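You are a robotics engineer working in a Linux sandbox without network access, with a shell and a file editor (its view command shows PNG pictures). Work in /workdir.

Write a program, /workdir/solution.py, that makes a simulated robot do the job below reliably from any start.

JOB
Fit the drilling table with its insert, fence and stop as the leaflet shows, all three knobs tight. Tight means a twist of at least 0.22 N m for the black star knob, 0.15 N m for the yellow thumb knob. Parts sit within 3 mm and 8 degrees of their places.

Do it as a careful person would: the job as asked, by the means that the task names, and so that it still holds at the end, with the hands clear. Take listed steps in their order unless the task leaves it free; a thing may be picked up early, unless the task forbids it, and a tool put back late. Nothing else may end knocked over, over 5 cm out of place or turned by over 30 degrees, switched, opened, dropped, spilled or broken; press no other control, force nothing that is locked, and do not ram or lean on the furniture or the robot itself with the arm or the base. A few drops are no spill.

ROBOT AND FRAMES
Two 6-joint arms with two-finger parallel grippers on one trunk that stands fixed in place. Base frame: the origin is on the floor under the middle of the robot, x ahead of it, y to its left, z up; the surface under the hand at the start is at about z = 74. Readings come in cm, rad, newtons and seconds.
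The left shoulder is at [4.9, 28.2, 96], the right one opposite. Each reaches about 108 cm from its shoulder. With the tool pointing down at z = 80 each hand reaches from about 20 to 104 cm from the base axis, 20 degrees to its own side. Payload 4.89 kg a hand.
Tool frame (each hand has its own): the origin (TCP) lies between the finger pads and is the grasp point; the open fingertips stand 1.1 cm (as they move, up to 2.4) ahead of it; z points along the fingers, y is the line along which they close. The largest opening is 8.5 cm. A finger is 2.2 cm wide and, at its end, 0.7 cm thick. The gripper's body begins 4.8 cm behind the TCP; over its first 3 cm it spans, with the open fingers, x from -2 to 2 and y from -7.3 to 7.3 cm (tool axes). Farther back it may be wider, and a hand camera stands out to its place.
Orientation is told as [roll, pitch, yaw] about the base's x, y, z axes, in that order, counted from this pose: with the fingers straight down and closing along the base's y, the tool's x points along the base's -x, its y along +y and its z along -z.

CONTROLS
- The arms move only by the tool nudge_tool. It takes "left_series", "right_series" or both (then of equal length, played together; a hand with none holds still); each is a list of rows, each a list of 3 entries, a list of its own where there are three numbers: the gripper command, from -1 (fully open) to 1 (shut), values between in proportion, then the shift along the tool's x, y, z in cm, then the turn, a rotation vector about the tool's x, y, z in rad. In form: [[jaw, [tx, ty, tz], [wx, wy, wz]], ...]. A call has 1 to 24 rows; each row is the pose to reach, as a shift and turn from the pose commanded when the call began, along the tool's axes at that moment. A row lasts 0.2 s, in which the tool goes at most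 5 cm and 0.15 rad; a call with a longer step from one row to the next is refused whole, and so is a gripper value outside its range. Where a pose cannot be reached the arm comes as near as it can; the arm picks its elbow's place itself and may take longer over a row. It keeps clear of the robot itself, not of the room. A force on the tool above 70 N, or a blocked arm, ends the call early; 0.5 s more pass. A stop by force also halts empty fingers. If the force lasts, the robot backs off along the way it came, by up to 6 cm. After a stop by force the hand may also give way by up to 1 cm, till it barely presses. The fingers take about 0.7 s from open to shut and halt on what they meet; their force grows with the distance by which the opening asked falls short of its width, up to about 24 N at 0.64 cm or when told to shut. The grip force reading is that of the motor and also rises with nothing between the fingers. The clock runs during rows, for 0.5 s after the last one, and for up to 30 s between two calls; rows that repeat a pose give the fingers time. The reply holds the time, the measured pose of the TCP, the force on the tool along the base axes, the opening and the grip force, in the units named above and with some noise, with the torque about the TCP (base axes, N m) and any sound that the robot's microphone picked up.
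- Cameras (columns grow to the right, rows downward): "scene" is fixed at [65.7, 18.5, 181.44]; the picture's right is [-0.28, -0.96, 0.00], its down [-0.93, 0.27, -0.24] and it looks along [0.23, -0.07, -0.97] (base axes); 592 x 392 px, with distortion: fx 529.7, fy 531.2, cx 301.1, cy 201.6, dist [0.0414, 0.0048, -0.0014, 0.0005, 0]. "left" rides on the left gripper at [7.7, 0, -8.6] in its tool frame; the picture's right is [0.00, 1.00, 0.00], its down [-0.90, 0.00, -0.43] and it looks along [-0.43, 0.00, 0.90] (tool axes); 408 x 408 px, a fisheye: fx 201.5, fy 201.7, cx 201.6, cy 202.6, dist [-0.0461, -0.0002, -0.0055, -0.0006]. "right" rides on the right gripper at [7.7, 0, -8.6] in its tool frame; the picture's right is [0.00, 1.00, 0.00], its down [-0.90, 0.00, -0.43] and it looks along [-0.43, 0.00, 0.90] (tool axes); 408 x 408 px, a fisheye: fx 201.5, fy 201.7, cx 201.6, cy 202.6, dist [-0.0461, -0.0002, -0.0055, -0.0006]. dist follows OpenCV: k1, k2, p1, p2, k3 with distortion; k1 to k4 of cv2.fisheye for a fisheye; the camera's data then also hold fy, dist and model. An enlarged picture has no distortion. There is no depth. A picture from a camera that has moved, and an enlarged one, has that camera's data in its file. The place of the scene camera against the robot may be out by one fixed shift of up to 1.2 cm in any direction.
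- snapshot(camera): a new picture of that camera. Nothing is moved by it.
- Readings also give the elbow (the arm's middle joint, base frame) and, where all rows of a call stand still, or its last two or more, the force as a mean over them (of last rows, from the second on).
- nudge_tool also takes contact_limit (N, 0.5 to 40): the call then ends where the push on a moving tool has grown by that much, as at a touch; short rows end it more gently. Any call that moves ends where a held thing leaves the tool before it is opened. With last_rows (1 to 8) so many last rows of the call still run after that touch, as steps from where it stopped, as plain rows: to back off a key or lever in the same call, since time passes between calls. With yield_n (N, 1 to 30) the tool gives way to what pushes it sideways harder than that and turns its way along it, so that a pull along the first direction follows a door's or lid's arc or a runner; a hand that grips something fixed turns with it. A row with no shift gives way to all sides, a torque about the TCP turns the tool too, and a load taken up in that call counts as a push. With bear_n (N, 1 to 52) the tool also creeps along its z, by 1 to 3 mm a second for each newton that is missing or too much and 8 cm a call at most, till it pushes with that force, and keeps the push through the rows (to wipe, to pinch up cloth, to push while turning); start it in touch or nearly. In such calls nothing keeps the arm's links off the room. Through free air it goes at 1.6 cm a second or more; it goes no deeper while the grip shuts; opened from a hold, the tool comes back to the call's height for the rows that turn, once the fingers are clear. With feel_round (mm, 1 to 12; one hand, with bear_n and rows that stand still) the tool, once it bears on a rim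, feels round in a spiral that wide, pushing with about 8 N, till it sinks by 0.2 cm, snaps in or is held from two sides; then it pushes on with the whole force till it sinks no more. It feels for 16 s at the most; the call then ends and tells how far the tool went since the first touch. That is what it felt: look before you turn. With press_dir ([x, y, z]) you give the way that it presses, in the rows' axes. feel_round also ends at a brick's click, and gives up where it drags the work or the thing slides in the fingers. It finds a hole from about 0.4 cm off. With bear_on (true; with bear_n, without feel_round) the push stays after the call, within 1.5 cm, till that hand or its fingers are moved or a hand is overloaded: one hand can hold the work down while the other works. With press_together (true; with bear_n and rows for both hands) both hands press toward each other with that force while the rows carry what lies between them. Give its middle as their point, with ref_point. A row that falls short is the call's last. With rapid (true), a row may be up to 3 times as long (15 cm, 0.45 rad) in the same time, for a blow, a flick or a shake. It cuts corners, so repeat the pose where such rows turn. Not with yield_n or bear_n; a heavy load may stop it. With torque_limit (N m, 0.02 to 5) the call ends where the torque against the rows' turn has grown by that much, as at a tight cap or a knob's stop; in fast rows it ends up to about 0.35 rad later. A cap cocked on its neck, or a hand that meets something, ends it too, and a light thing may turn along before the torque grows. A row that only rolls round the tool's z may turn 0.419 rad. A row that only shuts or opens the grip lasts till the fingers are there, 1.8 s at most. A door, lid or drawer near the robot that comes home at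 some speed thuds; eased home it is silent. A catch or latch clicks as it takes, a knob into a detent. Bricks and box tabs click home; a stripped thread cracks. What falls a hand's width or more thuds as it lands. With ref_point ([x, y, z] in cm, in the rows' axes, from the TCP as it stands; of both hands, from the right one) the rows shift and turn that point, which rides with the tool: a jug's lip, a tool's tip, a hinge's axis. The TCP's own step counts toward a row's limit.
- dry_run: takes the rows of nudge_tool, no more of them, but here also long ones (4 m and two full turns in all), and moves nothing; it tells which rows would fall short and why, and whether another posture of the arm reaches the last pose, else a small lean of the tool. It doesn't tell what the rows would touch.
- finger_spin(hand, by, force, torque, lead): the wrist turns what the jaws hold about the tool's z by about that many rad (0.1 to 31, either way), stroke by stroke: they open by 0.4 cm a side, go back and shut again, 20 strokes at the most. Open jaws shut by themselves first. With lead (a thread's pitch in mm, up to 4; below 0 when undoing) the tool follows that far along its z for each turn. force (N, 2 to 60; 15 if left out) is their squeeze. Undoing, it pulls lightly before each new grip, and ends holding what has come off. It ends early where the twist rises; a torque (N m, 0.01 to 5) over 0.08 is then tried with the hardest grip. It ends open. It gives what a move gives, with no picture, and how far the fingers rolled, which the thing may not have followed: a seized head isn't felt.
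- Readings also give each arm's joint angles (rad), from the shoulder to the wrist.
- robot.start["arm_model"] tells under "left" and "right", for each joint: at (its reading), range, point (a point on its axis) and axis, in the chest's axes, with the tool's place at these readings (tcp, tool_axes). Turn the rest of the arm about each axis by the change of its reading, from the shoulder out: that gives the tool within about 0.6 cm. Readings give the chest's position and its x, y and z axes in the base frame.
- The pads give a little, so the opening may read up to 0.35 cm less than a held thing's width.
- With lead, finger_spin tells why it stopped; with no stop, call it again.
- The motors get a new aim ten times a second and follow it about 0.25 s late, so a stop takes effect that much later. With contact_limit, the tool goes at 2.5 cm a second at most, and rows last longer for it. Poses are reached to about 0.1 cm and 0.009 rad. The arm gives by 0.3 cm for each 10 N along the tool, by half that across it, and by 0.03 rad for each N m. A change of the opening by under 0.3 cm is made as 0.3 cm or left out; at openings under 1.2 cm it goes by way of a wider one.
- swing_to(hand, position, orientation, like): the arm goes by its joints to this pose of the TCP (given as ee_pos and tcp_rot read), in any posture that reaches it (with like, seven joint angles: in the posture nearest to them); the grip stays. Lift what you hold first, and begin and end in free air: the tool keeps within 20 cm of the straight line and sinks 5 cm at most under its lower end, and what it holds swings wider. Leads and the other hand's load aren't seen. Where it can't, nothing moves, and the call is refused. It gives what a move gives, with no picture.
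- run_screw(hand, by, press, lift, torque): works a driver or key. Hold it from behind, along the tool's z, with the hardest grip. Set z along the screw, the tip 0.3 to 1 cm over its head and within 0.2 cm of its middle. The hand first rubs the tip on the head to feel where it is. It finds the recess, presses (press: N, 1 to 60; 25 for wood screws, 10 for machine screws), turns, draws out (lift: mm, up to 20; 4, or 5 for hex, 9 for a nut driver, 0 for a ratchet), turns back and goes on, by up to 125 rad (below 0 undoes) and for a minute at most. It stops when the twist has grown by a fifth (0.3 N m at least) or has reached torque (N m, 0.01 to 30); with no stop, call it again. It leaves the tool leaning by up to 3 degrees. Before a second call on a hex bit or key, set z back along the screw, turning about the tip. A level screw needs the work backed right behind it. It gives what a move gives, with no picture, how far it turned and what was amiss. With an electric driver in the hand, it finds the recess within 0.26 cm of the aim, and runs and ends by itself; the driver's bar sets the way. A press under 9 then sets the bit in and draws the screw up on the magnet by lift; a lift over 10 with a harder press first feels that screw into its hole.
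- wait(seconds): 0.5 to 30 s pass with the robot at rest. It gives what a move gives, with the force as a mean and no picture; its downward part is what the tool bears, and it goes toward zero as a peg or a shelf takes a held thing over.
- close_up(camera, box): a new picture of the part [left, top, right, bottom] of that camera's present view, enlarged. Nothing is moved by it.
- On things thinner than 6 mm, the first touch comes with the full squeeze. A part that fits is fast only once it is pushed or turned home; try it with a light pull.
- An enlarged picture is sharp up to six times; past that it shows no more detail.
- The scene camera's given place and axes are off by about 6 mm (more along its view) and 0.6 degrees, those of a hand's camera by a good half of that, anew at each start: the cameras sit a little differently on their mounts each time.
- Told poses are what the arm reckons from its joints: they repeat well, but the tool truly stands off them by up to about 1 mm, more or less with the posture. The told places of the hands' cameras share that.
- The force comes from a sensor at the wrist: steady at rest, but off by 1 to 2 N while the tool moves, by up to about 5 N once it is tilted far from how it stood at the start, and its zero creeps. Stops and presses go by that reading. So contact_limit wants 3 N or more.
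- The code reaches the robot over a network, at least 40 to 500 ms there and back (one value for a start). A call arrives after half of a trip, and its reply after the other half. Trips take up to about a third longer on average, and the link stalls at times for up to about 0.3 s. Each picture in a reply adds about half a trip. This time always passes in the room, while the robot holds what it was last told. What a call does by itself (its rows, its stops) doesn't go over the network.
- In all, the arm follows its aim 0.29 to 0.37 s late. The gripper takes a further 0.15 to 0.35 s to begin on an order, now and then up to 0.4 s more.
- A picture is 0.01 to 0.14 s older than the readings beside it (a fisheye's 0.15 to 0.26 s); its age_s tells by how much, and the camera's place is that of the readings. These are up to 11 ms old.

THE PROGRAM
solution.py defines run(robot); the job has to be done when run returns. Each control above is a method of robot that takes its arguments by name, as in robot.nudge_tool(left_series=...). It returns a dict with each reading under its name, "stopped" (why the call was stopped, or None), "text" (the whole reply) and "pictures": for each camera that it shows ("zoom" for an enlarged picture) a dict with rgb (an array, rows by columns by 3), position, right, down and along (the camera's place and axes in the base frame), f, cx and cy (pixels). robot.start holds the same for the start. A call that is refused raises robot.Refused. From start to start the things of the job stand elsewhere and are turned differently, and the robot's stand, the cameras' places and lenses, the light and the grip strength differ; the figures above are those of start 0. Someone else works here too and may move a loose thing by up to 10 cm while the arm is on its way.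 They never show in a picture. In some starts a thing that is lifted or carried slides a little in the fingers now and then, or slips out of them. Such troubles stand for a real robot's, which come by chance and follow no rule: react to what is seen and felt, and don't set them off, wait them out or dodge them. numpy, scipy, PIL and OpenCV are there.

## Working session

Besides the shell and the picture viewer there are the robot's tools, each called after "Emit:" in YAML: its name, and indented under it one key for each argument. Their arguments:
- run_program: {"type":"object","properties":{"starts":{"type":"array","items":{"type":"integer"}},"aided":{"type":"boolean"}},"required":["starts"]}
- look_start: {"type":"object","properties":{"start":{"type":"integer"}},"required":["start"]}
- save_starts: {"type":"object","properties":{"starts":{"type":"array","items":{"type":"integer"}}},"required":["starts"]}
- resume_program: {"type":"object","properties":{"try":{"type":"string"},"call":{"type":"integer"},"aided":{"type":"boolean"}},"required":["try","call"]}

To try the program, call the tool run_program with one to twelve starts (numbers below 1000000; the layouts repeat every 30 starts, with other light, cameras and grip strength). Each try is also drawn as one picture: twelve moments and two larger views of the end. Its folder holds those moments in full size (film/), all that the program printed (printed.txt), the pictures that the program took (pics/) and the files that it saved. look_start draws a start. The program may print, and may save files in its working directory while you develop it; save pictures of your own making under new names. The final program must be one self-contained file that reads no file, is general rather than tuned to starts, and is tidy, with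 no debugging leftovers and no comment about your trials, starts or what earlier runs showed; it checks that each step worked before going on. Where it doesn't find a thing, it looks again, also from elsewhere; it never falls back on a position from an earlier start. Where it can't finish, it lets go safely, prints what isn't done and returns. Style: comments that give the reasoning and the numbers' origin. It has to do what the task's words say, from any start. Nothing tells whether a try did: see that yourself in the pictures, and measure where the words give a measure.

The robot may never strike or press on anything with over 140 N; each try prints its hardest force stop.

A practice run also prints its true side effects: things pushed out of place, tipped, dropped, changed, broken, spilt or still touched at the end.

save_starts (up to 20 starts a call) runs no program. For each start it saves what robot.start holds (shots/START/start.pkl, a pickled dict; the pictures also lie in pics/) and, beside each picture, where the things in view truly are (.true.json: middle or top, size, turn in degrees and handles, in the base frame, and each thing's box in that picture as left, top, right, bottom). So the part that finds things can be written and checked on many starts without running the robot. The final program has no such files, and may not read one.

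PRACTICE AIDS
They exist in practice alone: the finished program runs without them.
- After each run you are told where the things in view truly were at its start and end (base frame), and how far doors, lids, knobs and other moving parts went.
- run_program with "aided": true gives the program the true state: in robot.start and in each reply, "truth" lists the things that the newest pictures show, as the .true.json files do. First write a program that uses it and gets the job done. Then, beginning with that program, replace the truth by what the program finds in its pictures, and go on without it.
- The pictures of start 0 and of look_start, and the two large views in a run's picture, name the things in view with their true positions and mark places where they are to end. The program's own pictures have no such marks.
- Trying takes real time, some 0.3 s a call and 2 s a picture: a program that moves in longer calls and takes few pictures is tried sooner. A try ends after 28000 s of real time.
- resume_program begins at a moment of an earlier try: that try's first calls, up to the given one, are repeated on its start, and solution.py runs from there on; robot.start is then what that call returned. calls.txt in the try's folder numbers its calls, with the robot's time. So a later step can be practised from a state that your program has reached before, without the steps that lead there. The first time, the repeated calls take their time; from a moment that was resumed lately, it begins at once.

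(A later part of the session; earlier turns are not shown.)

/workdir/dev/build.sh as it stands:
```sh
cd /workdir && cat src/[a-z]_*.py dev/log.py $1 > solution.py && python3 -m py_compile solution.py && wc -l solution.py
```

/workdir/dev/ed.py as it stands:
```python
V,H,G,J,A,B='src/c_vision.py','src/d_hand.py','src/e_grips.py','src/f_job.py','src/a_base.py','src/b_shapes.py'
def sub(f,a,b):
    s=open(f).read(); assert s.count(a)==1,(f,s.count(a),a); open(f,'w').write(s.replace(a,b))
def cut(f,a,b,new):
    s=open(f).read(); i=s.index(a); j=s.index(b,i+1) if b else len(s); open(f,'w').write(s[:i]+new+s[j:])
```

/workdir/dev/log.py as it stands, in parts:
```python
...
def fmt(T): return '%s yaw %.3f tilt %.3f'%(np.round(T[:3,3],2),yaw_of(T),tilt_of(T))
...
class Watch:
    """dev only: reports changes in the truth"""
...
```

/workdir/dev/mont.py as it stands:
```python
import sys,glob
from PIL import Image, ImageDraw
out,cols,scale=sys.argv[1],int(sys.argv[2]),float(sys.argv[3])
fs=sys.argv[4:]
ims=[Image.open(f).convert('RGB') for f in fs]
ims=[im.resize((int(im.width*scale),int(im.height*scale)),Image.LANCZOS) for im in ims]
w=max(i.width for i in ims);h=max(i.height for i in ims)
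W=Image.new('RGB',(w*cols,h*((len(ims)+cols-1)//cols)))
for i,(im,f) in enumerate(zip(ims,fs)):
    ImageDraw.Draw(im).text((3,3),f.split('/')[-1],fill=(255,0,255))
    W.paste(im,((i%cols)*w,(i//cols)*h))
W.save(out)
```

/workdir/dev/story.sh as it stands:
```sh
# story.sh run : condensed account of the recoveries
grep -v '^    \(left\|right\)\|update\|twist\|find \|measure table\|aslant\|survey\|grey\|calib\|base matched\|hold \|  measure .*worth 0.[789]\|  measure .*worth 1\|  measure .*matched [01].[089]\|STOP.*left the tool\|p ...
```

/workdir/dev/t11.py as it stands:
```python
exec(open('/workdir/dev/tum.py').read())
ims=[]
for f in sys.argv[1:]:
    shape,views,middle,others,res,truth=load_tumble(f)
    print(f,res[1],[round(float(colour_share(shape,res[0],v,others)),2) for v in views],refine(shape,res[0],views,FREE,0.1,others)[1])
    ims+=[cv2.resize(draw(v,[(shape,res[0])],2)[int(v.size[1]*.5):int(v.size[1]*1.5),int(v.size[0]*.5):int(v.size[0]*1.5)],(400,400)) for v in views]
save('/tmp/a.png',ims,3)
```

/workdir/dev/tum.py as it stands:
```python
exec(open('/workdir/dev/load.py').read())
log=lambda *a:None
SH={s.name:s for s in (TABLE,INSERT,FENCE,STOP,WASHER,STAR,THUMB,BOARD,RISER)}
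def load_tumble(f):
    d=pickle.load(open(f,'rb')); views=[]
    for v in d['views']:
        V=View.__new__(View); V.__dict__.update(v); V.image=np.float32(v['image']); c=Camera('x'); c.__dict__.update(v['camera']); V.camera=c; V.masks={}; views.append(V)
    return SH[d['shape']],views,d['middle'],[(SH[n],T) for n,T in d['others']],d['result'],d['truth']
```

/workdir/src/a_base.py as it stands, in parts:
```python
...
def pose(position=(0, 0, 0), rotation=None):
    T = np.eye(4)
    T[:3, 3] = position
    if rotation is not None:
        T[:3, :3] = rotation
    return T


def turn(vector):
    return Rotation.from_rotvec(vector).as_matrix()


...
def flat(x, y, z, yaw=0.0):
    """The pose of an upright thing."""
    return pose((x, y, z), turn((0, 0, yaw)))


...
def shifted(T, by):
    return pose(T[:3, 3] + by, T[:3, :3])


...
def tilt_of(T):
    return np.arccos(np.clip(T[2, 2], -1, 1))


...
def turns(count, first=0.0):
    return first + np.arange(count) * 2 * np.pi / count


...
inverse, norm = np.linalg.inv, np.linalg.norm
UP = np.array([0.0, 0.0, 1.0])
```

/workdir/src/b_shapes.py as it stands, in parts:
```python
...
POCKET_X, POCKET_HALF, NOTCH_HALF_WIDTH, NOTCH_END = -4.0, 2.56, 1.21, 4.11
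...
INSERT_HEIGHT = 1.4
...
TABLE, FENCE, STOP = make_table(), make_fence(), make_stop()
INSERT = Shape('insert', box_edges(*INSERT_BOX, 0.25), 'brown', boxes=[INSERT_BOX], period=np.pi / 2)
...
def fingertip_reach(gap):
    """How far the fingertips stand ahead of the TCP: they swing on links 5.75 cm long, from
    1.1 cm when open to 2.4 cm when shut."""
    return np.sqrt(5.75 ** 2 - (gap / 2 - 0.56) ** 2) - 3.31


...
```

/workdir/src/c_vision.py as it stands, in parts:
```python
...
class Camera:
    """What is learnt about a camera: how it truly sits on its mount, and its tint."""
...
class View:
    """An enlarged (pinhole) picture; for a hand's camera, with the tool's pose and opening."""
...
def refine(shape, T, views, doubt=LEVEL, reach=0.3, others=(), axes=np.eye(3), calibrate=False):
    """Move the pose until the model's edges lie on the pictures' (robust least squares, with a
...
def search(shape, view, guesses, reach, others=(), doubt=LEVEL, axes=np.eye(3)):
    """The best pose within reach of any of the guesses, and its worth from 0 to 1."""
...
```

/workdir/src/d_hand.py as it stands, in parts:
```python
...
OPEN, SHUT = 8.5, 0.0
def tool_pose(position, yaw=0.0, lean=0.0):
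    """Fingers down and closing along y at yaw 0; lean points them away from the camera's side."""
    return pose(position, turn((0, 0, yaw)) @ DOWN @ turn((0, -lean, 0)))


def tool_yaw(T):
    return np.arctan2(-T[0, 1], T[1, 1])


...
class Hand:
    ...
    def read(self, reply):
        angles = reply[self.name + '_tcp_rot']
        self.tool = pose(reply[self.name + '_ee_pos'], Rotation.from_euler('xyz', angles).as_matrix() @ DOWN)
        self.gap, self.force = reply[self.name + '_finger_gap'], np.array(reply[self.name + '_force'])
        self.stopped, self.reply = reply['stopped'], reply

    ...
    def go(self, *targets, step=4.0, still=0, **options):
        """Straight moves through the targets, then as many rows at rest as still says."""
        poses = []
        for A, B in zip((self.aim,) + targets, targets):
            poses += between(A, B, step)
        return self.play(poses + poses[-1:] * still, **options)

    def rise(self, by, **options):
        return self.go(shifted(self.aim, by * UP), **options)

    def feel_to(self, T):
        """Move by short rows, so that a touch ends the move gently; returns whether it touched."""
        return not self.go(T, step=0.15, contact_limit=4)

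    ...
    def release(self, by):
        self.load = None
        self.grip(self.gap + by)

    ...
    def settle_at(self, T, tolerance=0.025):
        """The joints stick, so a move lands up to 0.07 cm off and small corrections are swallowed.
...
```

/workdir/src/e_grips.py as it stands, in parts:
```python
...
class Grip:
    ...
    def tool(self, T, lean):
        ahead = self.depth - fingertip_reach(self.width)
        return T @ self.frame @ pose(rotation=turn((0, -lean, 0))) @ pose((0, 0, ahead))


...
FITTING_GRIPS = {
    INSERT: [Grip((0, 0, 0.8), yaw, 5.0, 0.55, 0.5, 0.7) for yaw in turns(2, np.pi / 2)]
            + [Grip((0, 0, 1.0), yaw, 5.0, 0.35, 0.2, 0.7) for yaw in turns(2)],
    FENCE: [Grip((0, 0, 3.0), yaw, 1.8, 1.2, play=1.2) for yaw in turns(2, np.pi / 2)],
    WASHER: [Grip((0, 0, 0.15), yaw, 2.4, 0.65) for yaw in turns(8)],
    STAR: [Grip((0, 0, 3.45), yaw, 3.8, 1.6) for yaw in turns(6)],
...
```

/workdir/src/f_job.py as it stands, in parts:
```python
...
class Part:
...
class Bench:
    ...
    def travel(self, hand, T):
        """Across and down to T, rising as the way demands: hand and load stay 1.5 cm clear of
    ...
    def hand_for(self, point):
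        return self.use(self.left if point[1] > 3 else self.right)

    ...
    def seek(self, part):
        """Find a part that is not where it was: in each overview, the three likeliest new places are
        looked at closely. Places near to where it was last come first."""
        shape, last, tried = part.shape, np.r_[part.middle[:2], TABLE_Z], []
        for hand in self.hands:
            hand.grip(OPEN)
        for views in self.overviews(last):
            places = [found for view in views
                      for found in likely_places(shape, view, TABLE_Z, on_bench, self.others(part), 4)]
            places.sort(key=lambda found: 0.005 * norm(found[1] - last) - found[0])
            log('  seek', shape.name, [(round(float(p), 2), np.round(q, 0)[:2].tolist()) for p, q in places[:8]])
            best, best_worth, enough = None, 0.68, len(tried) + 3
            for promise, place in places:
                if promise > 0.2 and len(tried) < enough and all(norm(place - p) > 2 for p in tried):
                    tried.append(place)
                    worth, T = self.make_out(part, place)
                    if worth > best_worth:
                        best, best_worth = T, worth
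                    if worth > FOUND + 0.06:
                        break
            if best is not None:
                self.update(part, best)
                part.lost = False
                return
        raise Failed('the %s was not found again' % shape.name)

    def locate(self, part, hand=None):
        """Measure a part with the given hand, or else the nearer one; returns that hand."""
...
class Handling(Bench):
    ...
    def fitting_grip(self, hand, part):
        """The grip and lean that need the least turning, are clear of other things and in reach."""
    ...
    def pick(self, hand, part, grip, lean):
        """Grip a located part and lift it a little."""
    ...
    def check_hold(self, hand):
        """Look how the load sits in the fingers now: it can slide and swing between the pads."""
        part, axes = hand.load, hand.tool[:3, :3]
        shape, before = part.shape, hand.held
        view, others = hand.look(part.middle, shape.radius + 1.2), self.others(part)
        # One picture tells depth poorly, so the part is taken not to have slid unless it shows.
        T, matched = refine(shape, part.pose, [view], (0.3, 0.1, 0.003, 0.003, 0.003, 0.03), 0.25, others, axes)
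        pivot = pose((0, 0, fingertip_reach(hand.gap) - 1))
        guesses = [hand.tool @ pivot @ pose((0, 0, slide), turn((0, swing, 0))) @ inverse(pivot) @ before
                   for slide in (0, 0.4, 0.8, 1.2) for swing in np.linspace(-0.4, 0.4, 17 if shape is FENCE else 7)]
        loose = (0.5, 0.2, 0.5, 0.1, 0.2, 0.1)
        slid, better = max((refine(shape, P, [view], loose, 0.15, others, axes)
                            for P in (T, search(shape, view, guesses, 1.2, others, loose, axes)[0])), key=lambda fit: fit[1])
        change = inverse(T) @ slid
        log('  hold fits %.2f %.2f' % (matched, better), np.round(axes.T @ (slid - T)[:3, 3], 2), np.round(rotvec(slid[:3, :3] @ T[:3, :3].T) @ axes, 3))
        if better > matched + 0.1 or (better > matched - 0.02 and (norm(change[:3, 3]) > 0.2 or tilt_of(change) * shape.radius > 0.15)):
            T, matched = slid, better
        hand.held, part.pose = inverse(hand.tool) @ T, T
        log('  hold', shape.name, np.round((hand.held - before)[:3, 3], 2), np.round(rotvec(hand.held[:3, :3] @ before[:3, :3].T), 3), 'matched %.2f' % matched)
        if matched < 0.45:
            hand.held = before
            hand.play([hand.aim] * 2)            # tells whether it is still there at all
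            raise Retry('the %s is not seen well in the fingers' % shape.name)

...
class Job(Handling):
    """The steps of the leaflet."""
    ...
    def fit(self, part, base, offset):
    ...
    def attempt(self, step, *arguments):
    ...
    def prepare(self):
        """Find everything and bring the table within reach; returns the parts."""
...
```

```bash
cd /workdir && grep -n 'measure stop\|aslant\|make out stop' runs/031_start42/log.txt | tail -n 12; awk '/RESCUE/{n++} n==3' runs/031_start41/log.txt | head -50 | cut -c1-150
```

```text
621:  measure stop [60.16 45.99 73.15] yaw -1.497 tilt 1.102 worth 0.88
622:  aslant [60.17 46.   73.11] yaw -1.497 tilt 1.095 matched 0.88
623:  measure stop [60.17 46.   73.11] yaw -1.497 tilt 1.095 matched 0.88
659:  make out stop [60.09 45.86 73.23] yaw -1.495 tilt 1.107 [60.22 44.05 75.4 ] from [61.3 44.1 76.5] [60.7 44.1 75.3] worth 0.93
662:  measure stop [60.14 45.9  73.02] yaw -1.493 tilt 1.107 worth 1.00
664:  measure stop [60.15 45.8  73.26] yaw -1.495 tilt 1.107 worth 0.82
665:  aslant [60.13 45.82 73.17] yaw -1.505 tilt 1.094 matched 0.68
666:  measure stop [60.13 45.82 73.17] yaw -1.505 tilt 1.094 matched 0.68
701:  measure stop [60.06 46.04 73.93] yaw 0.009 tilt 0.000 worth 0.96
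703:  measure stop [60.1  45.97 73.93] yaw 0.005 tilt 0.000 worth 0.99
704:  aslant [60.06 46.01 74.05] yaw 0.006 tilt 0.006 matched 0.98
705:  measure stop [60.04 46.   74.03] yaw 0.005 tilt 0.000 matched 0.97
RESCUE
rescue stop cost 0.69 lean 0.50 0 to tilt 0.00
pick stop yaw -1.51 lean 0.50 tilt -0.60
    left t=1051.7 [59.87 44.49 83.29] F [-0.8 -0.2 -0.6] gap 4.41  
    left t=1055.9 [60.1  43.5  82.44] F [-0.5  0.   0. ] gap 4.41  
    left t=1057.5 [60.18 43.55 81.74] F [ 0.1 -0.8  0.5] gap 4.41  {'contact_limit': 7}
  pregrasp matched 0.96
  update stop [60.05 46.14 73.17] yaw -1.504 tilt 1.104 by [ 0.014 -0.051 -0.   ]
    left t=1058.8 [60.13 43.45 81.71] F [-0.8 -0.3  0.3] gap 4.41  
    left t=1064.0 [60.19 43.48 78.49] F [-0.7 -0.6 -0.1] gap 4.41  {'contact_limit': 4}
    left t=1065.8 [60.21 43.48 77.73] F [-0.4 -0.7  0.4] gap 4.41  {'contact_limit': 4}
  down to -0.02
    left t=1068.3 [60.22 43.47 77.73] F [-0.6 -0.9  0.8] gap 3.4  
    left t=1069.9 [60.21 43.49 79.21] F [-0.1 -0.7 -0.4] gap 3.4  
  hold fits 0.93 0.98 [-0.06 -0.02  0.05] [ 0.005 -0.008  0.002]
  hold stop [-0.03  0.05  0.  ] [ 0.    -0.001 -0.001] matched 0.93
   TRUTH #641 fence stop [59.2, 45.3, 78.6] -101.0 8
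    left t=1076.2 [57.46 45.67 81.2 ] F [-0.7 -0.7 -0.4] gap 3.4  
   TRUTH #642 fence stop [59.2, 46.0, 78.9] -90.0 1
    left t=1077.5 [57.11 45.99 81.28] F [-0.1 -0.5  0.2] gap 3.4  
   TRUTH #643 fence stop [59.2, 46.0, 77.6] -90.0 1
    left t=1079.4 [57.1  45.98 79.93] F [-0.9 -0.9  0.1] gap 3.4  {'contact_limit': 7}
  hold fits 0.52 0.85 [1.26 0.43 0.98] [-0.075  0.317 -0.088]
  hold stop [1.29 0.4  0.98] [-0.076  0.316 -0.095] matched 0.85
   TRUTH #645 fence stop [58.7, 45.8, 78.2] -97.0 18
    left t=1081.7 [56.03 46.13 79.81] F [-0.7 -0.6 -0.1] gap 3.4  
   TRUTH #646 fence stop [58.7, 45.7, 77.2] -97.0 18
    left t=1084.2 [55.99 46.1  78.7 ] F [-0.2 -0.1  1.4] gap 3.4 stopped in row 9 (left hand): the force on the tool changed by as much {'contact_limi
  set down [59.97 46.   73.78] yaw -0.003 tilt 0.003 left -0.22
   TRUTH #647 fence stop [62.5, 45.2, 75.3] -97.0 63
    left t=1086.2 [55.99 46.1  78.7 ] F [-0.2 -0.1  1. ] gap 4.91  
    left t=1087.8 [53.91 46.3  80.77] F [-0.1 -0.4  0.4] gap 4.91  
    left t=1089.1 [53.82 46.27 85.76] F [-0.4 -0.9  0.7] gap 4.91  
    left t=1093.5 [58.57 45.88 84.65] F [-1.9  0.1 -0.5] gap 4.87  
  measure stop [63.05 45.68 73.92] yaw 0.076 tilt 0.000 worth 0.38
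    left t=1095.9 [58.57 45.89 84.66] F [-1.7 -0.1 -0.4] gap 8.53  
    right t=1097.3 [ 52.2  -48.14 101.92] F [ 0.9  1.9 -0.6] gap 8.53  
    left t=1099.5 [ 51.99  47.93 102.01] F [-0.6 -0.4 -0.3] gap 8.53  
  seek stop [(0.65, [63.0, 46.0]), (0.65, [63.0, 46.0]), (0.65, [63.0, 46.0]), (0.55, [62.0, 46.0]), (0.55, [62.0, 46.0]), (0.54, [64.0, 46.0]), (0.53
    left t=1105.4 [61.47 45.73 87.22] F [-0.8 -0.4 -0.1] gap 8.48  
    left t=1109.3 [60.84 44.06 87.27] F [-1.4 -0.2 -0.6] gap 8.53  
    left t=1114.8 [61.08 46.65 86.89] F [-1.2  0.  -0.5] gap 8.48  
  make out stop [60.73 45.49 73.17] yaw -0.124 tilt 1.102 [62.52 45.26 75.36] from [63.1 45.8 76.5] [62.  45.3 76.3] worth 0.91
  update stop [60.73 45.49 73.17] yaw -0.124 tilt 1.102 by [ 0.725 -0.506 -0.829]
    left t=1138.2 [62.2  45.09 83.46] F [-1.4 -0.5  0.5] gap 8.48  
  measure stop [60.77 45.55 73.03] yaw -0.126 tilt 1.102 worth 0.99
    left t=1142.2 [62.29 45.39 83.25] F [-0.7  0.3  0.1] gap 8.53  
  measure stop [60.78 45.45 73.05] yaw -0.124 tilt 1.102 worth 0.95
  aslant [60.69 45.5  73.17] yaw -0.123 tilt 1.106 matched 0.80
  measure stop [60.69 45.5  73.17] yaw -0.123 tilt 1.106 matched 0.80
```

```bash
cd /workdir && cat dev/t6.py; ls runs/031_start41/pics | sed -n '1,3p'; ls runs/031_start41/pics | grep '^06[34]\|^6[34]'; sed -n 636,648p runs/031_start41/calls.txt | cut -c1-150; grep -h 'hold fits' runs/02[2-9]*/log.txt runs/03*/log.txt | awk '{a=$3;b=$4; if (b>a+0.08) print}' | wc -l;  grep -h 'hold fits' runs/02[2-9]*/log.txt runs/03*/log.txt | wc -l
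```

```text
exec(open('/workdir/dev/load.py').read())
import json,re
def views_of(d):
    out=[]
    for f in sorted(glob.glob(d+'/pics/*zoom.png')):
        p=json.load(open(f[:-3]+'json')); p['rgb']=cv2.imread(f)[...,::-1]
        n=int(f.split('/')[-1].split('_')[0])
        out.append((n,'scene' if p['position'][2]>150 else 'L' if p['position'][1]>3 else 'R',View(p,Camera('x'))))
    return out
if len(sys.argv)>1 and 't6' in sys.argv[0]:
  for d in sys.argv[1:]:
    print(d)
    for n,c,v in views_of(d)[::3]:
        ben=np.array([(x,y,74) for x in range(52,80,2) for y in list(range(-40,-12,2))+list(range(28,50,2))])
        L=log_colour(v.image)[...,2]
        print(n,c,np.round(v.told[:3,3]),np.round(np.median(v.tint_at(ben),0),2) if v.shows(ben).sum()>3 else None,np.round(np.percentile(L,[10,50,75,90]),2))
000_left.json
000_left.png
000_right.json
631_zoom.json
631_zoom.png
634_zoom.json
634_zoom.png
639_zoom.json
639_zoom.png
646_zoom.json
646_zoom.png
636 1065.8 s nudge_tool
637 1068.3 s nudge_tool
638 1069.9 s nudge_tool
639 1070.0 s close_up
640 1070.9 s dry_run
641 1076.2 s nudge_tool
642 1077.5 s nudge_tool
643 1079.4 s nudge_tool
644 1079.5 s close_up
645 1081.7 s nudge_tool
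646 1084.2 s nudge_tool
647 1086.2 s nudge_tool
648 1087.8 s nudge_tool
53
437
```

```bash
cd /workdir && for f in runs/02[2-9]*/log.txt runs/03*/log.txt; do awk -v f=$(dirname $f | cut -c6-) '/hold fits/{a=$3;b=$4;l=$0; getline; if (b>a+0.08 || $NF<0.7) print f, substr(l,12), "|", $2, $NF}' $f; done | cut -c1-150
```

```text
022_start11  0.84 0.92 | star 0.88
022_start13  0.43 0.94 | star 0.90
023_start10  0.81 0.94 [0.01 0.01 0.  ] [-0.006  0.019 -0.004] | thumb 0.94
023_start14  0.58 1.00 [-0.28 -0.11  0.44] [-0.003 -0.026 -0.008] | insert 1.00
023_start14  0.78 0.88 [-0.21 -0.02  0.31] [ 0.    -0.004  0.001] | thumb 0.88
023_start15  0.77 1.00 [-0.05 -0.    0.07] [ 0.002 -0.024  0.001] | insert 1.00
023_start15  0.70 1.00 [-0.19  0.06  0.4 ] [-0.001 -0.003 -0.001] | insert 1.00
023_start15  0.65 0.85 [-0.24  0.01  0.44] [-0.007  0.007  0.004] | thumb 0.85
023_start4  0.49 0.84 [-0.25 -0.01  0.42] [-0.004 -0.007  0.001] | star 0.84
023_start4  0.84 0.95 [-0.02  0.01  0.07] [-0.008  0.022 -0.011] | thumb 0.95
026_start30  0.85 1.00 [-0.13 -0.    0.16] [-0.003 -0.025 -0.004] | insert 1.00
026_start30  0.82 0.90 [-0.1   0.05  0.06] [-0.013 -0.012 -0.004] | star 0.82
026_start30  0.56 0.95 [-0.25  0.01  0.42] [ 0.005 -0.007 -0.003] | star 0.95
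026_start32  0.79 0.89 [-0.16  0.03  0.1 ] [-0.007 -0.02  -0.   ] | star 0.79
026_start33  0.67 1.00 [-0.04 -0.04  0.13] [0.004 0.014 0.003] | insert 1.00
026_start33  0.77 0.94 [-0.05  0.    0.09] [ 0.    -0.026 -0.   ] | insert 0.94
026_start33  0.90 1.00 [-0.1  -0.    0.12] [ 0.001 -0.011 -0.002] | insert 0.90
026_start33  0.82 0.90 [-0.08  0.03  0.03] [-0.008 -0.019 -0.008] | star 0.82
026_start33  0.85 0.94 [-0.16 -0.01  0.15] [ 0.003 -0.009  0.002] | stop 0.94
027_start35  0.81 0.91 [-0.02  0.01  0.05] [-0.004  0.025  0.008] | thumb 0.91
027_start36  0.76 1.00 [-0.12 -0.02  0.2 ] [ 0.016 -0.008  0.005] | insert 1.00
027_start36  0.91 1.00 [-0.11 -0.04  0.08] [ 0.011 -0.006  0.004] | stop 0.91
027_start36  0.27 1.00 [0.21 0.06 0.56] [ 0.004  0.061 -0.024] | stop 1.00
027_start36  0.79 0.89 [-0.03  0.01  0.06] [-0.008  0.019 -0.011] | thumb 0.89
028_start37  0.85 0.93 [-0.22 -0.15 -0.47] [ 0.036 -0.118  0.021] | star 0.93
028_start37  0.82 0.93 [-0.2   0.    0.12] [-0.003 -0.026  0.006] | star 0.93
028_start37  0.83 0.92 [-0.19  0.01  0.11] [-0.004 -0.027  0.004] | star 0.92
028_start37  0.77 0.92 [-0.15 -0.02  0.11] [ 0.005 -0.015  0.009] | star 0.92
028_start38  0.85 0.95 [ 0.08  0.06 -0.11] [0.034 0.019 0.026] | star 0.85
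028_start39  0.62 1.00 [-0.21 -0.08  0.45] [-0.004 -0.001  0.003] | insert 1.00
028_start39  0.87 0.96 [ 0.06 -0.05  0.12] [0.012 0.03  0.001] | star 0.87
028_start39  0.88 0.99 [ 0.05 -0.09  0.1 ] [0.021 0.025 0.01 ] | star 0.99
028_start39  0.75 0.85 [-0.04  0.    0.1 ] [-0.008  0.014 -0.011] | star 0.85
028_start40  0.54 1.00 [-0.    0.08  1.45] [-0.004 -0.003 -0.003] | fence 1.00
028_start40  0.90 1.00 [ 0.02  0.02 -0.07] [-0.003 -0.01  -0.003] | stop 0.90
028_start40  0.87 1.00 [ 0.05  0.1  -0.21] [-0.001 -0.019 -0.019] | stop 1.00
028_start40  0.80 1.00 [-0.15 -0.03  0.19] [0.002 0.013 0.002] | stop 1.00
028_start40  0.68 1.00 [-0.05 -0.03  0.26] [0.005 0.034 0.007] | stop 1.00
028_start40  0.82 0.95 [0.02 0.02 0.  ] [-0.012  0.018 -0.005] | thumb 0.95
030_start41  0.45 0.65 [ 0.41 -0.02  0.44] [-0.006  0.213 -0.043] | thumb 0.65
030_start42  0.72 0.87 [ 0.11 -0.   -0.17] [ 0.004  0.026 -0.018] | thumb 0.87
031_start41  0.70 0.81 [ 0.1   0.01 -0.15] [0.007 0.003 0.009] | thumb 0.81
031_start41  0.79 0.92 [-0.05  0.    0.15] [-0.001  0.027  0.007] | thumb 0.92
031_start41  0.63 0.92 [ 0.28  0.01 -0.31] [-0.003  0.    -0.005] | star 0.92
031_start41  0.64 0.77 [ 0.07 -0.06 -0.15] [ 0.011  0.012 -0.028] | star 0.77
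031_start41  0.71 0.79 [-0.03 -0.   -0.01] [ 0.01  -0.026  0.011] | star 0.71
031_start41  0.88 1.00 [ 0.04 -0.02 -0.01] [0.008 0.027 0.001] | stop 1.00
031_start41  0.52 0.85 [1.26 0.43 0.98] [-0.075  0.317 -0.088] | stop 0.85
031_start42  0.77 0.88 [ 0.14  0.04 -0.19] [0.018 0.005 0.021] | thumb 0.88
031_start42  0.69 0.93 [ 0.3  -0.03 -0.42] [ 0.014  0.027 -0.017] | thumb 0.93
031_start42  0.82 0.91 [ 0.15 -0.01 -0.21] [0.012 0.    0.007] | star 0.91
031_start42  0.86 1.00 [-0.09 -0.09  0.1 ] [ 0.028 -0.006  0.025] | stop 1.00
031_start42  0.89 1.00 [-0.04 -0.07  0.1 ] [ 0.02  -0.     0.009] | stop 1.00
```

```bash
cd /workdir && ls runs/031_start41/pics | grep '^6[45]' | grep png; python3 dev/mont.py /tmp/a.png 2 1 runs/031_start41/pics/639_zoom.png runs/031_start41/pics/646_zoom.png; cat runs/031_start41/pics/646_zoom.json; sed -n 639,650p runs/031_start41/calls.txt
```

```text
646_zoom.png
651_zoom.png
{"position": [59.45, 52.94, 87.28], "right": [0.997, 0.0773, 0.0042], "down": [0.0638, -0.8503, 0.5225], "along": [0.044, -0.5207, -0.8526], "f": 487.0, "cx": 205.8, "cy": 120.8, "age_s": 0.204}639 1070.0 s close_up
640 1070.9 s dry_run
641 1076.2 s nudge_tool
642 1077.5 s nudge_tool
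643 1079.4 s nudge_tool
644 1079.5 s close_up
645 1081.7 s nudge_tool
646 1084.2 s nudge_tool
647 1086.2 s nudge_tool
648 1087.8 s nudge_tool
649 1089.1 s nudge_tool
650 1089.3 s dry_run
```

View /tmp/a.png

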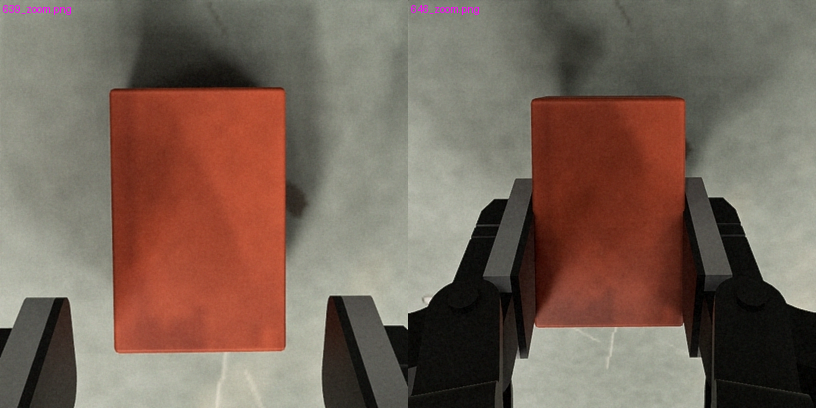

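```bash
cd /workdir && cat > /tmp/e.py <<'EOF'
exec(open('dev/ed.py').read())
cut(J,'''        pivot = pose((0, 0, fingertip_reach(hand.gap) - 1))''','''        change = inverse(T) @ slid''','''        pivot, loose = pose((0, 0, fingertip_reach(hand.gap) - 1)), (0.5, 0.2, 0.5, 0.1, 0.2, 0.1)

        def slipped(slide, swing=0.0):
            return hand.tool @ pivot @ pose((0, 0, slide), turn((0, swing, 0))) @ inverse(pivot) @ before

        swung = [slipped(*way) for way in product((0, 0.4, 0.8, 1.2), np.linspace(-0.4, 0.4, 17 if shape.large else 7))]
        guesses = [T, slipped(0.4), slipped(0.8), slipped(1.2), search(shape, view, swung, 1.2, others, loose, axes)[0]]
        # Seen face on, a swing can look like a slide; the slide is the likelier.
        slid, better = max((refine(shape, P, [view], loose, 0.15, others, axes) for P in guesses),
                           key=lambda fit: fit[1] - 0.4 * tilt_of(inverse(T) @ fit[0]))
''')
EOF
python3 /tmp/e.py; grep 'calib left' runs/031_start41/log.txt; cat > dev/t14.py <<'EOF'
exec(open('/workdir/dev/load.py').read())
import json
log=print
p=json.load(open('runs/031_start41/pics/651_zoom.json')); p['rgb']=cv2.imread('runs/031_start41/pics/651_zoom.png')[...,::-1]
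c=Camera('l'); c.grey=np.array([-.05,.03,5.0])
l=[x for x in open('runs/031_start41/log.txt') if x.startswith('calib left')][0]
import re
a,b=re.findall(r'\[([^]]*)\]',l)[1:]
c.mount=pose(np.array(a.split(),float),turn(np.array(b.split(),float)))
class Hd: pass
h=Hd(); h.tool=tool_pose((57.1,45.98,79.93),0,0.5); h.gap=3.4
h.load=Part(STOP,flat(60,46,75.5)); h.held=inverse(h.tool)@h.load.pose
h.look=lambda *a: View(p,c,h.tool,3.4)
J=Job.__new__(Job); J.parts=[h.load]
J.check_hold(h); print(fmt(h.load.pose))
EOF
python3 dev/t14.py
```

```text
calib left [86.43  8.15 76.5 ] yaw -0.016 tilt 0.000 0.9982094897045658 [ 0.13 -0.04  0.27] [0.0026 0.0019 0.0058]
  hold fits 0.10 0.55 [-0.98 -1.77  1.59] [ 0.01  -0.159 -0.094]
  hold stop [-0.98 -1.81  1.59] [ 0.009 -0.159 -0.086] matched 0.55
[61.62 44.19 74.58] yaw 0.071 tilt 0.167
```

```bash
cd /workdir && cat runs/031_start41/pics/651_zoom.json; echo; ls runs/031_start41/pics | grep png | tail -40 | tr '\n' ' '; grep -c close_up runs/031_start41/calls.txt;  grep close_up runs/031_start41/calls.txt | tail -40 | cut -d' ' -f1 | tr '\n' ' '
```

```text
{"position": [59.87, 46.64, 90.91], "right": [0.9971, 0.0745, 0.0104], "down": [0.0731, -0.9923, 0.1002], "along": [0.0177, -0.0991, -0.995], "f": 491.8, "cx": 204.1, "cy": 121.9, "age_s": 0.19}
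661_zoom.png 662_zoom.png 663_zoom.png 664_zoom.png 665_zoom.png 666_zoom.png 667_zoom.png 668_zoom.png 669_zoom.png 672_zoom.png 675_zoom.png 678_zoom.png 682_zoom.png 685_zoom.png 690_zoom.png 696_zoom.png 701_zoom.png 709_zoom.png 713_zoom.png 715_zoom.png 716_zoom.png 717_zoom.png 718_zoom.png 719_zoom.png 720_zoom.png 721_zoom.png 722_zoom.png 723_zoom.png 726_zoom.png 729_zoom.png 732_zoom.png 735_zoom.png 738_zoom.png 743_zoom.png 751_zoom.png 755_zoom.png 763_zoom.png 766_zoom.png 771_zoom.png 776_zoom.png 225
605 606 607 608 609 610 611 612 613 616 619 622 625 628 633 639 644 652 656 657 658 659 660 661 662 663 664 665 668 671 674 677 680 685 692 696 704 707 712 717 
```

```bash
cd /workdir && sed -i 's/651_zoom/701_zoom/g' dev/t14.py; cat runs/031_start41/pics/701_zoom.json; echo; python3 dev/t14.py; python3 dev/mont.py /tmp/a.png 2 1 runs/031_start41/pics/696_zoom.png runs/031_start41/pics/701_zoom.png
```

```text
{"position": [46.32, 45.93, 83.89], "right": [-0.0039, 1.0, 0.0015], "down": [0.5905, 0.001, 0.8071], "along": [0.807, 0.004, -0.5905], "f": 490.2, "cx": 205.8, "cy": 83.8, "age_s": 0.181}
  hold fits 0.48 0.78 [-0.19 -0.13  0.46] [ 0.014 -0.021  0.011]
  hold stop [-0.12 -0.08  0.46] [ 0.014 -0.023  0.012] matched 0.78
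[60.32 45.92 75.16] yaw -0.017 tilt 0.024
```

View /tmp/a.png

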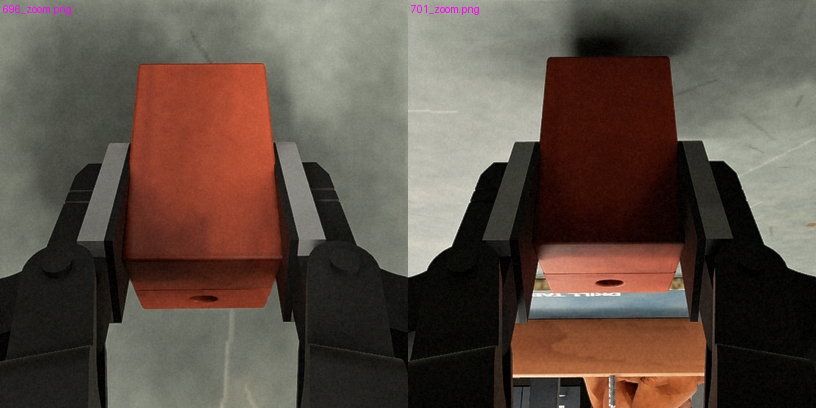

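```bash
cd /workdir && cat > /tmp/e.py <<'EOF'
exec(open('dev/ed.py').read())
sub(J,'''                part.lost = False
                return
''','''                part.lost = False
                if tilt_of(best) > 0.45:         # good enough to stand it up by
                    self.measured[part] = self.hand_for(part.middle)
                return
''')
EOF
python3 /tmp/e.py; cat > dev/x5.py <<'EOF'

def run(robot):
    robot = Watch(robot)
    job = Job(robot); robot.job = job
    rng = np.random.default_rng(int(abs(robot.start['right_ee_pos'][0]) * 1000))
    table, fence, stop, insert, thumb, star, other_star, washer, other_washer = job.prepare()
    home = (POCKET_X, 0, -INSERT_HEIGHT)
    hand = job.left
    def spoil(first):
        job.locate(table, hand)
        if first:
            job.locate(insert, hand); job.pick(hand, insert, *job.fitting_grip(hand, insert))
        else:
            grip = FITTING_GRIPS[INSERT][0]
            G = grip.tool(table.pose @ flat(*home), 0); G = G if tool_yaw(G) > 0 else FITTING_GRIPS[INSERT][1].tool(table.pose @ flat(*home), 0)
            hand.grip(5.5); job.travel(hand, shifted(G, 2 * UP)); hand.settle_at(shifted(G, 1.8 * UP)); hand.feel_to(shifted(G, 0.4 * UP)); hand.grip(SHUT)
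            hand.load, hand.held, hand.width = insert, inverse(hand.tool) @ table.pose @ flat(*home), hand.gap
            hand.rise(3)
        a, r = rng.uniform(0, 6.28), rng.uniform(0.4, 2.2)
        goal = table.pose @ flat(POCKET_X + r * np.cos(a), r * np.sin(a), rng.uniform(0.7, 2.5), rng.normal(0, 0.15))
        T = min((goal @ flat(0, 0, 0, q) @ inverse(hand.held) for q in turns(4)), key=lambda T: abs(tool_yaw(T) - 1.57))
        job.travel(hand, shifted(T, 2 * UP)); hand.go(T)
        hand.release(1.5); hand.rise(5); log('DROP', '%.1f %.1f' % (r * np.cos(a), r * np.sin(a)))
        insert.lost, insert.base = True, None; job.measured.clear()
    for n in range(4):
        job.attempt(spoil, n == 0)
        job.attempt(job.fit, insert, table, home)
        log('FITTED'); print('fitted', n, end='; ')
EOF
sh dev/build.sh dev/x5.py
```

```text
1601 solution.py
```

Emit:
run_program:
  starts: [43,44,45]
  aided: true

```text
start 43: the program ran to its end; ended at 953 s after 578 calls; force stops 0; side effects: none; picture: runs/032_start43/film.png
truly, at the start (base frame, cm): drilling table middle [85.9, 8.2, 76.7], turned -84.0 degrees; drilling insert middle [89.6, 32.8, 75.6], turned -79.0 degrees; drilling fence middle [96.0, 41.2, 78.1], turned -79.0 degrees; fence stop middle [87.1, 46.6, 77.5], turned -79.0 degrees; fence washer middle [90.0, -12.9, 75.8], turned -93.0 degrees; fence washer middle [97.0, -13.3, 75.8], turned -93.0 degrees; black star knob middle [96.5, -21.3, 76.9], turned -93.0 degrees; black star knob middle [90.2, -26.4, 76.9], turned -93.0 degrees; yellow thumb knob middle [95.9, -32.8, 76.3], turned -93.0 degrees
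truly, at the end (base frame, cm): drilling table middle [65.1, 6.1, 76.7], turned -84.0 degrees; drilling insert middle [61.2, 5.7, 75.8], turned -84.0 degrees; drilling fence middle [96.0, 41.2, 78.1], turned -79.0 degrees; fence stop middle [87.1, 46.6, 77.5], turned -79.0 degrees; fence washer middle [90.0, -12.9, 75.8], turned -93.0 degrees; fence washer middle [97.0, -13.3, 75.8], turned -93.0 degrees; black star knob middle [96.5, -21.3, 76.9], turned -93.0 degrees; black star knob middle [90.2, -26.4, 76.9], turned -93.0 degrees; yellow thumb knob middle [95.9, -32.8, 76.3], turned -93.0 degrees; knob board middle [92.9, -23.1, 74.8], turned -93.0 degrees
fitted 0; fitted 1; fitted 2; fitted 3;

start 44: the program ran to its end; ended at 912 s after 507 calls; force stops 0; side effects: none; picture: runs/032_start44/film.png
truly, at the start (base frame, cm): drilling table middle [88.8, 8.0, 76.7], turned -89.0 degrees; drilling insert middle [87.2, 33.7, 75.6], turned -94.0 degrees; drilling fence middle [95.5, 40.2, 78.1], turned -94.0 degrees; fence stop middle [88.3, 47.7, 77.5], turned -94.0 degrees; fence washer middle [89.0, -12.7, 75.8], turned -88.0 degrees; fence washer middle [96.0, -12.5, 75.8], turned -88.0 degrees; black star knob middle [96.2, -20.5, 76.9], turned -88.0 degrees; black star knob middle [90.4, -26.2, 76.9], turned -88.0 degrees; yellow thumb knob middle [96.6, -32.0, 76.3], turned -88.0 degrees
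truly, at the end (base frame, cm): drilling table middle [65.0, 7.6, 76.7], turned -89.0 degrees; drilling insert middle [61.0, 7.4, 75.8], turned 1.0 degrees; drilling fence middle [95.5, 40.2, 78.1], turned -94.0 degrees; fence stop middle [88.3, 47.7, 77.5], turned -94.0 degrees; fence washer middle [89.0, -12.7, 75.8], turned -88.0 degrees; fence washer middle [96.0, -12.5, 75.8], turned -88.0 degrees; black star knob middle [96.2, -20.5, 76.9], turned -88.0 degrees; black star knob middle [90.4, -26.2, 76.9], turned -88.0 degrees; yellow thumb knob middle [96.6, -32.0, 76.3], turned -88.0 degrees; knob board middle [92.8, -22.6, 74.8], turned -88.0 degrees
fitted 0; fitted 1; Trying again: the insert slipped out of the fingers
fitted 2; fitted 3;

start 45: the program ran to its end; ended at 1318 s after 848 calls; force stops 0; side effects: none; picture: runs/032_start45/film.png
truly, at the start (base frame, cm): drilling table middle [89.1, 7.9, 76.7], turned -88.0 degrees; drilling insert middle [86.5, 33.5, 75.6], turned -89.0 degrees; drilling fence middle [94.2, 40.6, 78.1], turned -89.0 degrees; fence stop middle [86.5, 47.5, 77.5], turned -89.0 degrees; fence washer middle [89.5, -12.0, 75.8], turned -92.0 degrees; fence washer middle [96.5, -12.3, 75.8], turned -92.0 degrees; black star knob middle [96.1, -20.3, 76.9], turned -92.0 degrees; black star knob middle [89.9, -25.5, 76.9], turned -92.0 degrees; yellow thumb knob middle [95.7, -31.8, 76.3], turned -92.0 degrees; knob board middle [92.6, -22.1, 74.8], turned -92.0 degrees; fence board middle [89.9, 40.5, 74.4], turned -89.0 degrees
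truly, at the end (base frame, cm): drilling table middle [65.2, 7.0, 76.7], turned -88.0 degrees; drilling insert middle [61.1, 6.8, 75.8], turned 2.0 degrees; drilling fence middle [94.2, 40.6, 78.1], turned -89.0 degrees; fence stop middle [86.5, 47.5, 77.5], turned -89.0 degrees; fence washer middle [89.5, -12.0, 75.8], turned -92.0 degrees; fence washer middle [96.5, -12.3, 75.8], turned -92.0 degrees; black star knob middle [96.1, -20.3, 76.9], turned -92.0 degrees; black star knob middle [89.9, -25.5, 76.9], turned -92.0 degrees; yellow thumb knob middle [95.7, -31.8, 76.3], turned -92.0 degrees; knob board middle [92.6, -22.1, 74.8], turned -92.0 degrees
fitted 0; fitted 1; fitted 2; fitted 3;
```

```bash
cd /workdir && for s in 43 44 45; do sh dev/story.sh 032_start$s | cut -c1-100 | grep -v 'set down'; echo; done
```

```text
pick insert yaw 1.76 lean 0.00 tilt -0.00
   TRUTH #97 drilling insert [61.4, 6.4, 76.9] -67.0 20
DROP 0.1 1.2
  insert proud 1.41
  make out insert  tilt 1.905 [44.64 16.53 80.04] from [47.8 20.9 76.5] worth 0.61
  make out insert  tilt 2.899 [61.55  6.6  76.63] from [61.2  6.4 76.5] worth 0.64
  make out insert  tilt 1.868 [41.57 29.58 85.68] from [45.  33.  76.5] worth 0.49
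  make out insert  tilt 0.263 [61.55  6.58 76.67] from [59.4  4.6 76.5] worth 0.68
  make out insert  tilt 1.149 [43.69  9.88 80.15] from [45.4 10.4 76.5] worth 0.51
  make out insert  tilt 2.800 [61.44  6.46 76.9 ] from [63.9  5.  76.5] worth 0.91
pick insert yaw 1.92 lean 0.00 tilt -0.35
  lowered insert 0 left 0.06 [0.01  0.026]
FITTED
   TRUTH #245 drilling insert [60.2, 6.7, 77.0] -91.0 23
DROP -1.0 1.7
  make out insert  tilt 1.232 [44.69 15.35 79.69] from [47.7 20.9 76.5] worth 0.57
  make out insert  tilt 0.431 [60.2   6.66 77.08] from [60.4  6.4 76.5] worth 0.96
pick insert yaw 1.61 lean 0.00 tilt -0.40
  down to 0.10
  lowered insert 0 left 1.39 [0.016 0.004]
  lowered insert 1 left 0.09 [ 0.016 -0.006]
FITTED
   TRUTH #352 drilling insert [59.8, 4.3, 77.2] -75.0 0
DROP -1.5 -1.3
  insert proud 0.23
  make out insert  tilt 1.233 [43.63 25.53 83.74] from [47.8 20.4 76.5] worth 0.60
  make out insert  tilt 2.671 [59.98  4.59 77.29] from [58.9  4.8 76.5] worth 0.96
rescue insert cost 0.53 lean 0.10 1 to tilt 0.00
pick insert yaw 1.79 lean 0.10 tilt -0.40
pick insert yaw 1.50 lean 0.00 tilt -0.00
  lowered insert 0 left 0.04 [-0.022  0.016]
FITTED
   TRUTH #487 drilling insert [61.1, 5.1, 77.2] -94.0 0
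DROP -0.1 -0.5
  insert proud 1.36
  make out insert  tilt 1.234 [44.41 14.91 80.71] from [47.9 20.6 76.5] worth 0.62
  make out insert  tilt 3.138 [61.1   5.12 77.25] from [61.1  5.6 76.5] worth 0.98
pick insert yaw 1.49 lean 0.00 tilt -0.00
  lowered insert 0 left 1.28 [-0.015  0.002]
  lowered insert 1 left 0.29 [-0.025 -0.008]
FITTED

pick insert yaw -0.06 lean 0.00 tilt -0.00
   TRUTH #98 drilling insert [62.6, 7.7, 77.2] 21.0 0
DROP 1.5 0.4
  insert proud 1.35
  make out insert  tilt 0.004 [62.69  7.72 77.25] from [62.9  8.8 76.5] worth 0.99
pick insert yaw 1.93 lean 0.00 tilt -0.00
  lowered insert 0 left 1.30 [ 0.003 -0.013]
  lowered insert 1 left 0.10 [ 0.013 -0.033]
FITTED
   TRUTH #199 drilling insert [61.1, 7.7, 77.2] 7.0 22
DROP 0.1 0.5
  insert proud 1.35
   TRUTH #212 drilling insert [61.1, 7.7, 77.1] 7.0 9
  make out insert  tilt 0.158 [61.18  7.64 77.15] from [61.   8.9 76.5] worth 0.94
pick insert yaw 1.69 lean 0.00 tilt -0.16
  down to 0.30
  lowered insert 0 left 0.07 [ 0.017 -0.011]
FITTED
   TRUTH #318 drilling insert [62.5, 6.9, 77.2] -3.0 0
DROP 1.4 -0.6
  insert proud 1.37
  make out insert  tilt 3.136 [62.54  6.88 77.28] from [62.8  8.1 76.5] worth 0.98
pick insert yaw 1.52 lean 0.00 tilt -0.01
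  lowered insert 0 left 1.37 [-0.005 -0.03 ]
  lowered insert 1 left 1.34 [-0.06  -0.049]
   STOP #388 nudge_tool stopped in row 4 (left hand): it sank and bears again, or is held from two s
  lowered insert 2 left 0.08 [-0.06   0.111]
FITTED
   TRUTH #421 drilling insert [61.6, 7.3, 77.2] -16.0 0
DROP 0.5 -0.3
  insert proud 1.35
  make out insert  tilt 0.008 [61.65  7.27 77.28] from [61.7  8.5 76.5] worth 0.97
pick insert yaw 1.30 lean 0.00 tilt -0.01
  lowered insert 0 left 1.27 [0.021 0.029]
  lowered insert 1 left 1.16 [0.003 0.091]
   STOP #490 nudge_tool stopped in row 4 (left hand): it sank and bears again, or is held from two s
  lowered insert 2 left -0.07 [-0.077  0.031]
FITTED

pick insert yaw 0.01 lean 0.00 tilt -0.00
   TRUTH #96 drilling insert [61.1, 7.5, 76.8] -17.0 21
DROP 0.4 0.9
  insert proud 1.45
  make out insert  tilt 0.361 [61.06  7.51 76.84] from [59.4  7.8 76.5] worth 0.93
pick insert yaw 1.28 lean 0.00 tilt -0.36
  lowered insert 0 left 1.35 [ 0.058 -0.035]
  lowered insert 1 left 0.09 [ 0.018 -0.025]
FITTED
   TRUTH #197 drilling insert [61.7, 6.0, 77.2] -5.0 0
DROP 0.6 -0.7
  insert proud 1.33
  make out insert  tilt 0.088 [61.61  6.04 77.29] from [61.2  6.1 76.5] worth 0.82
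pick insert yaw 1.48 lean 0.00 tilt -0.01
  lowered insert 0 left 0.04 [-0.039  0.006]
FITTED
   TRUTH #296 drilling insert [61.3, 5.9, 76.9] -4.0 22
DROP 0.2 -1.4
  insert proud 0.10
  insert proud 1.34
  make out insert  tilt 0.111 [61.32  5.75 76.82] from [60.9  5.8 76.5] worth 0.66
  make out insert  tilt 1.979 [46.43 -9.5  78.  ] from [46.2 -6.9 76.5] worth 0.42
  make out insert  tilt 0.107 [61.3   5.75 76.86] from [57.3  5.5 76.5] worth 0.66
  make out insert  tilt 0.127 [61.09  6.8  75.96] from [59.1  7.4 76.5] worth 0.59
  make out insert  tilt 0.303 [61.1   6.29 75.62] from [63.4  7.8 76.5] worth 0.44
  make out insert  tilt 0.129 [61.28  5.69 76.61] from [63.3  4.5 76.5] worth 0.65
  make out insert  tilt 1.978 [45.55  9.24 77.29] from [48.3  0.3 76.5] worth 0.45
  make out insert  tilt 1.966 [ 44.94 -25.26  82.69] from [ 48.6 -23.5  76.5] worth 0.48
  make out insert  tilt 1.997 [ 44.96 -29.57  82.34] from [ 48.2 -28.5  76.5] worth 0.46
  make out insert  tilt 1.138 [95.43 39.52 78.99] from [96.5 36.2 76.5] worth 0.53
  make out insert  tilt 2.822 [95.2  41.44 74.96] from [96.5 42.8 76.5] worth 0.65
  make out insert  tilt 1.155 [96.31 39.79 77.14] from [96.3 39.8 76.5] worth 0.44
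  make out insert  tilt 1.846 [43.83 18.47 81.78] from [48.4 25.2 76.5] worth 0.67
  make out insert  tilt 1.252 [54.   14.77 78.35] from [57.4 21.  76.5] worth 0.38
  make out insert  tilt 1.199 [44.5  23.52 81.93] from [48.3 23.1 76.5] worth 0.51
   TRUTH #508 log truck leaflet [100.4, -25.5, 55.0] -90.0 0
  make out insert  tilt 0.981 [107.75 -54.46  78.85] from [101.4 -50.6  76.5] worth 0.46
  make out insert  tilt 1.675 [ 76.19 -56.94  81.49] from [ 86.6 -54.   76.5] worth 0.33
  make out insert  tilt 2.020 [ 46.39 -43.07  80.38] from [ 47.8 -45.9  76.5] worth 0.43
  make out insert  tilt 1.950 [ 72.74 -55.64  81.25] from [ 82.  -53.   76.5] worth 0.40
  make out insert  tilt 1.394 [67.21 21.07 77.19] from [70.4 20.6 76.5] worth 0.18
  make out insert  tilt 0.031 [94.77 50.55 75.78] from [96.5 50.7 76.5] worth 0.76
  measure insert [91.47 51.78 74.61] yaw 0.043 tilt 0.031 worth 0.15
  make out insert  tilt 3.035 [61.33  5.77 76.83] from [60.9  5.8 76.5] worth 0.67
  make out insert  tilt 0.347 [61.05  5.84 76.72] from [61.4  8.8 76.5] worth 0.57
  make out insert  tilt 1.211 [ 46.92 -13.12  77.18] from [46.7 -7.7 76.5] worth 0.52
  make out insert  tilt 0.421 [95.43 30.54 74.83] from [97.2 31.4 76.5] worth 0.00
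  make out insert  tilt 0.422 [95.14 50.63 75.05] from [96.4 50.  76.5] worth 0.80
  measure insert [91.95 51.73 74.34] yaw 0.029 tilt 0.422 worth 0.33
  make out insert  tilt 2.807 [61.22  5.82 76.8 ] from [60.9  5.8 76.5] worth 0.97
pick insert yaw 1.47 lean 0.00 tilt -0.34
  lowered insert 0 left 0.05 [-0.012 -0.012]
FITTED
   TRUTH #730 drilling insert [61.0, 7.7, 76.8] 26.0 23
DROP -0.4 0.9
  insert proud 1.37
  make out insert  tilt 0.388 [61.01  7.61 76.83] from [59.7  8.  76.5] worth 0.90
rescue insert cost 0.19 lean -0.30 1 to tilt 0.00
pick insert yaw 2.03 lean -0.30 tilt -0.09
  down to 0.15
pick insert yaw 1.50 lean 0.00 tilt -0.00
  lowered insert 0 left -0.00 [-0.055 -0.005]
FITTED
```

```bash
cd /workdir && ls runs/032_start43/*.pkl | head -7; ls runs/032_start45/*.pkl | head -6; python3 dev/t11.py $(ls runs/032_start43/*.pkl | sed -n '2p;6p') $(ls runs/032_start45/*.pkl | sed -n '3p')
```

```text
runs/032_start43/tumble0132.pkl
runs/032_start43/tumble0141.pkl
runs/032_start43/tumble0150.pkl
runs/032_start43/tumble0165.pkl
runs/032_start43/tumble0174.pkl
runs/032_start43/tumble0183.pkl
runs/032_start43/tumble0268.pkl
runs/032_start45/tumble0131.pkl
runs/032_start45/tumble0232.pkl
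runs/032_start45/tumble0336.pkl
runs/032_start45/tumble0346.pkl
runs/032_start45/tumble0356.pkl
runs/032_start45/tumble0371.pkl
runs/032_start43/tumble0141.pkl 0.6372549019607843 [1.0, 1.0, 1.0] 0.6372549019607843
runs/032_start43/tumble0183.pkl 0.911504424778761 [1.0, 1.0, 1.0] 0.8997050147492626
runs/032_start45/tumble0336.pkl 0.6595092024539877 [1.0, 1.0, 1.0] 0.6890243902439024
```

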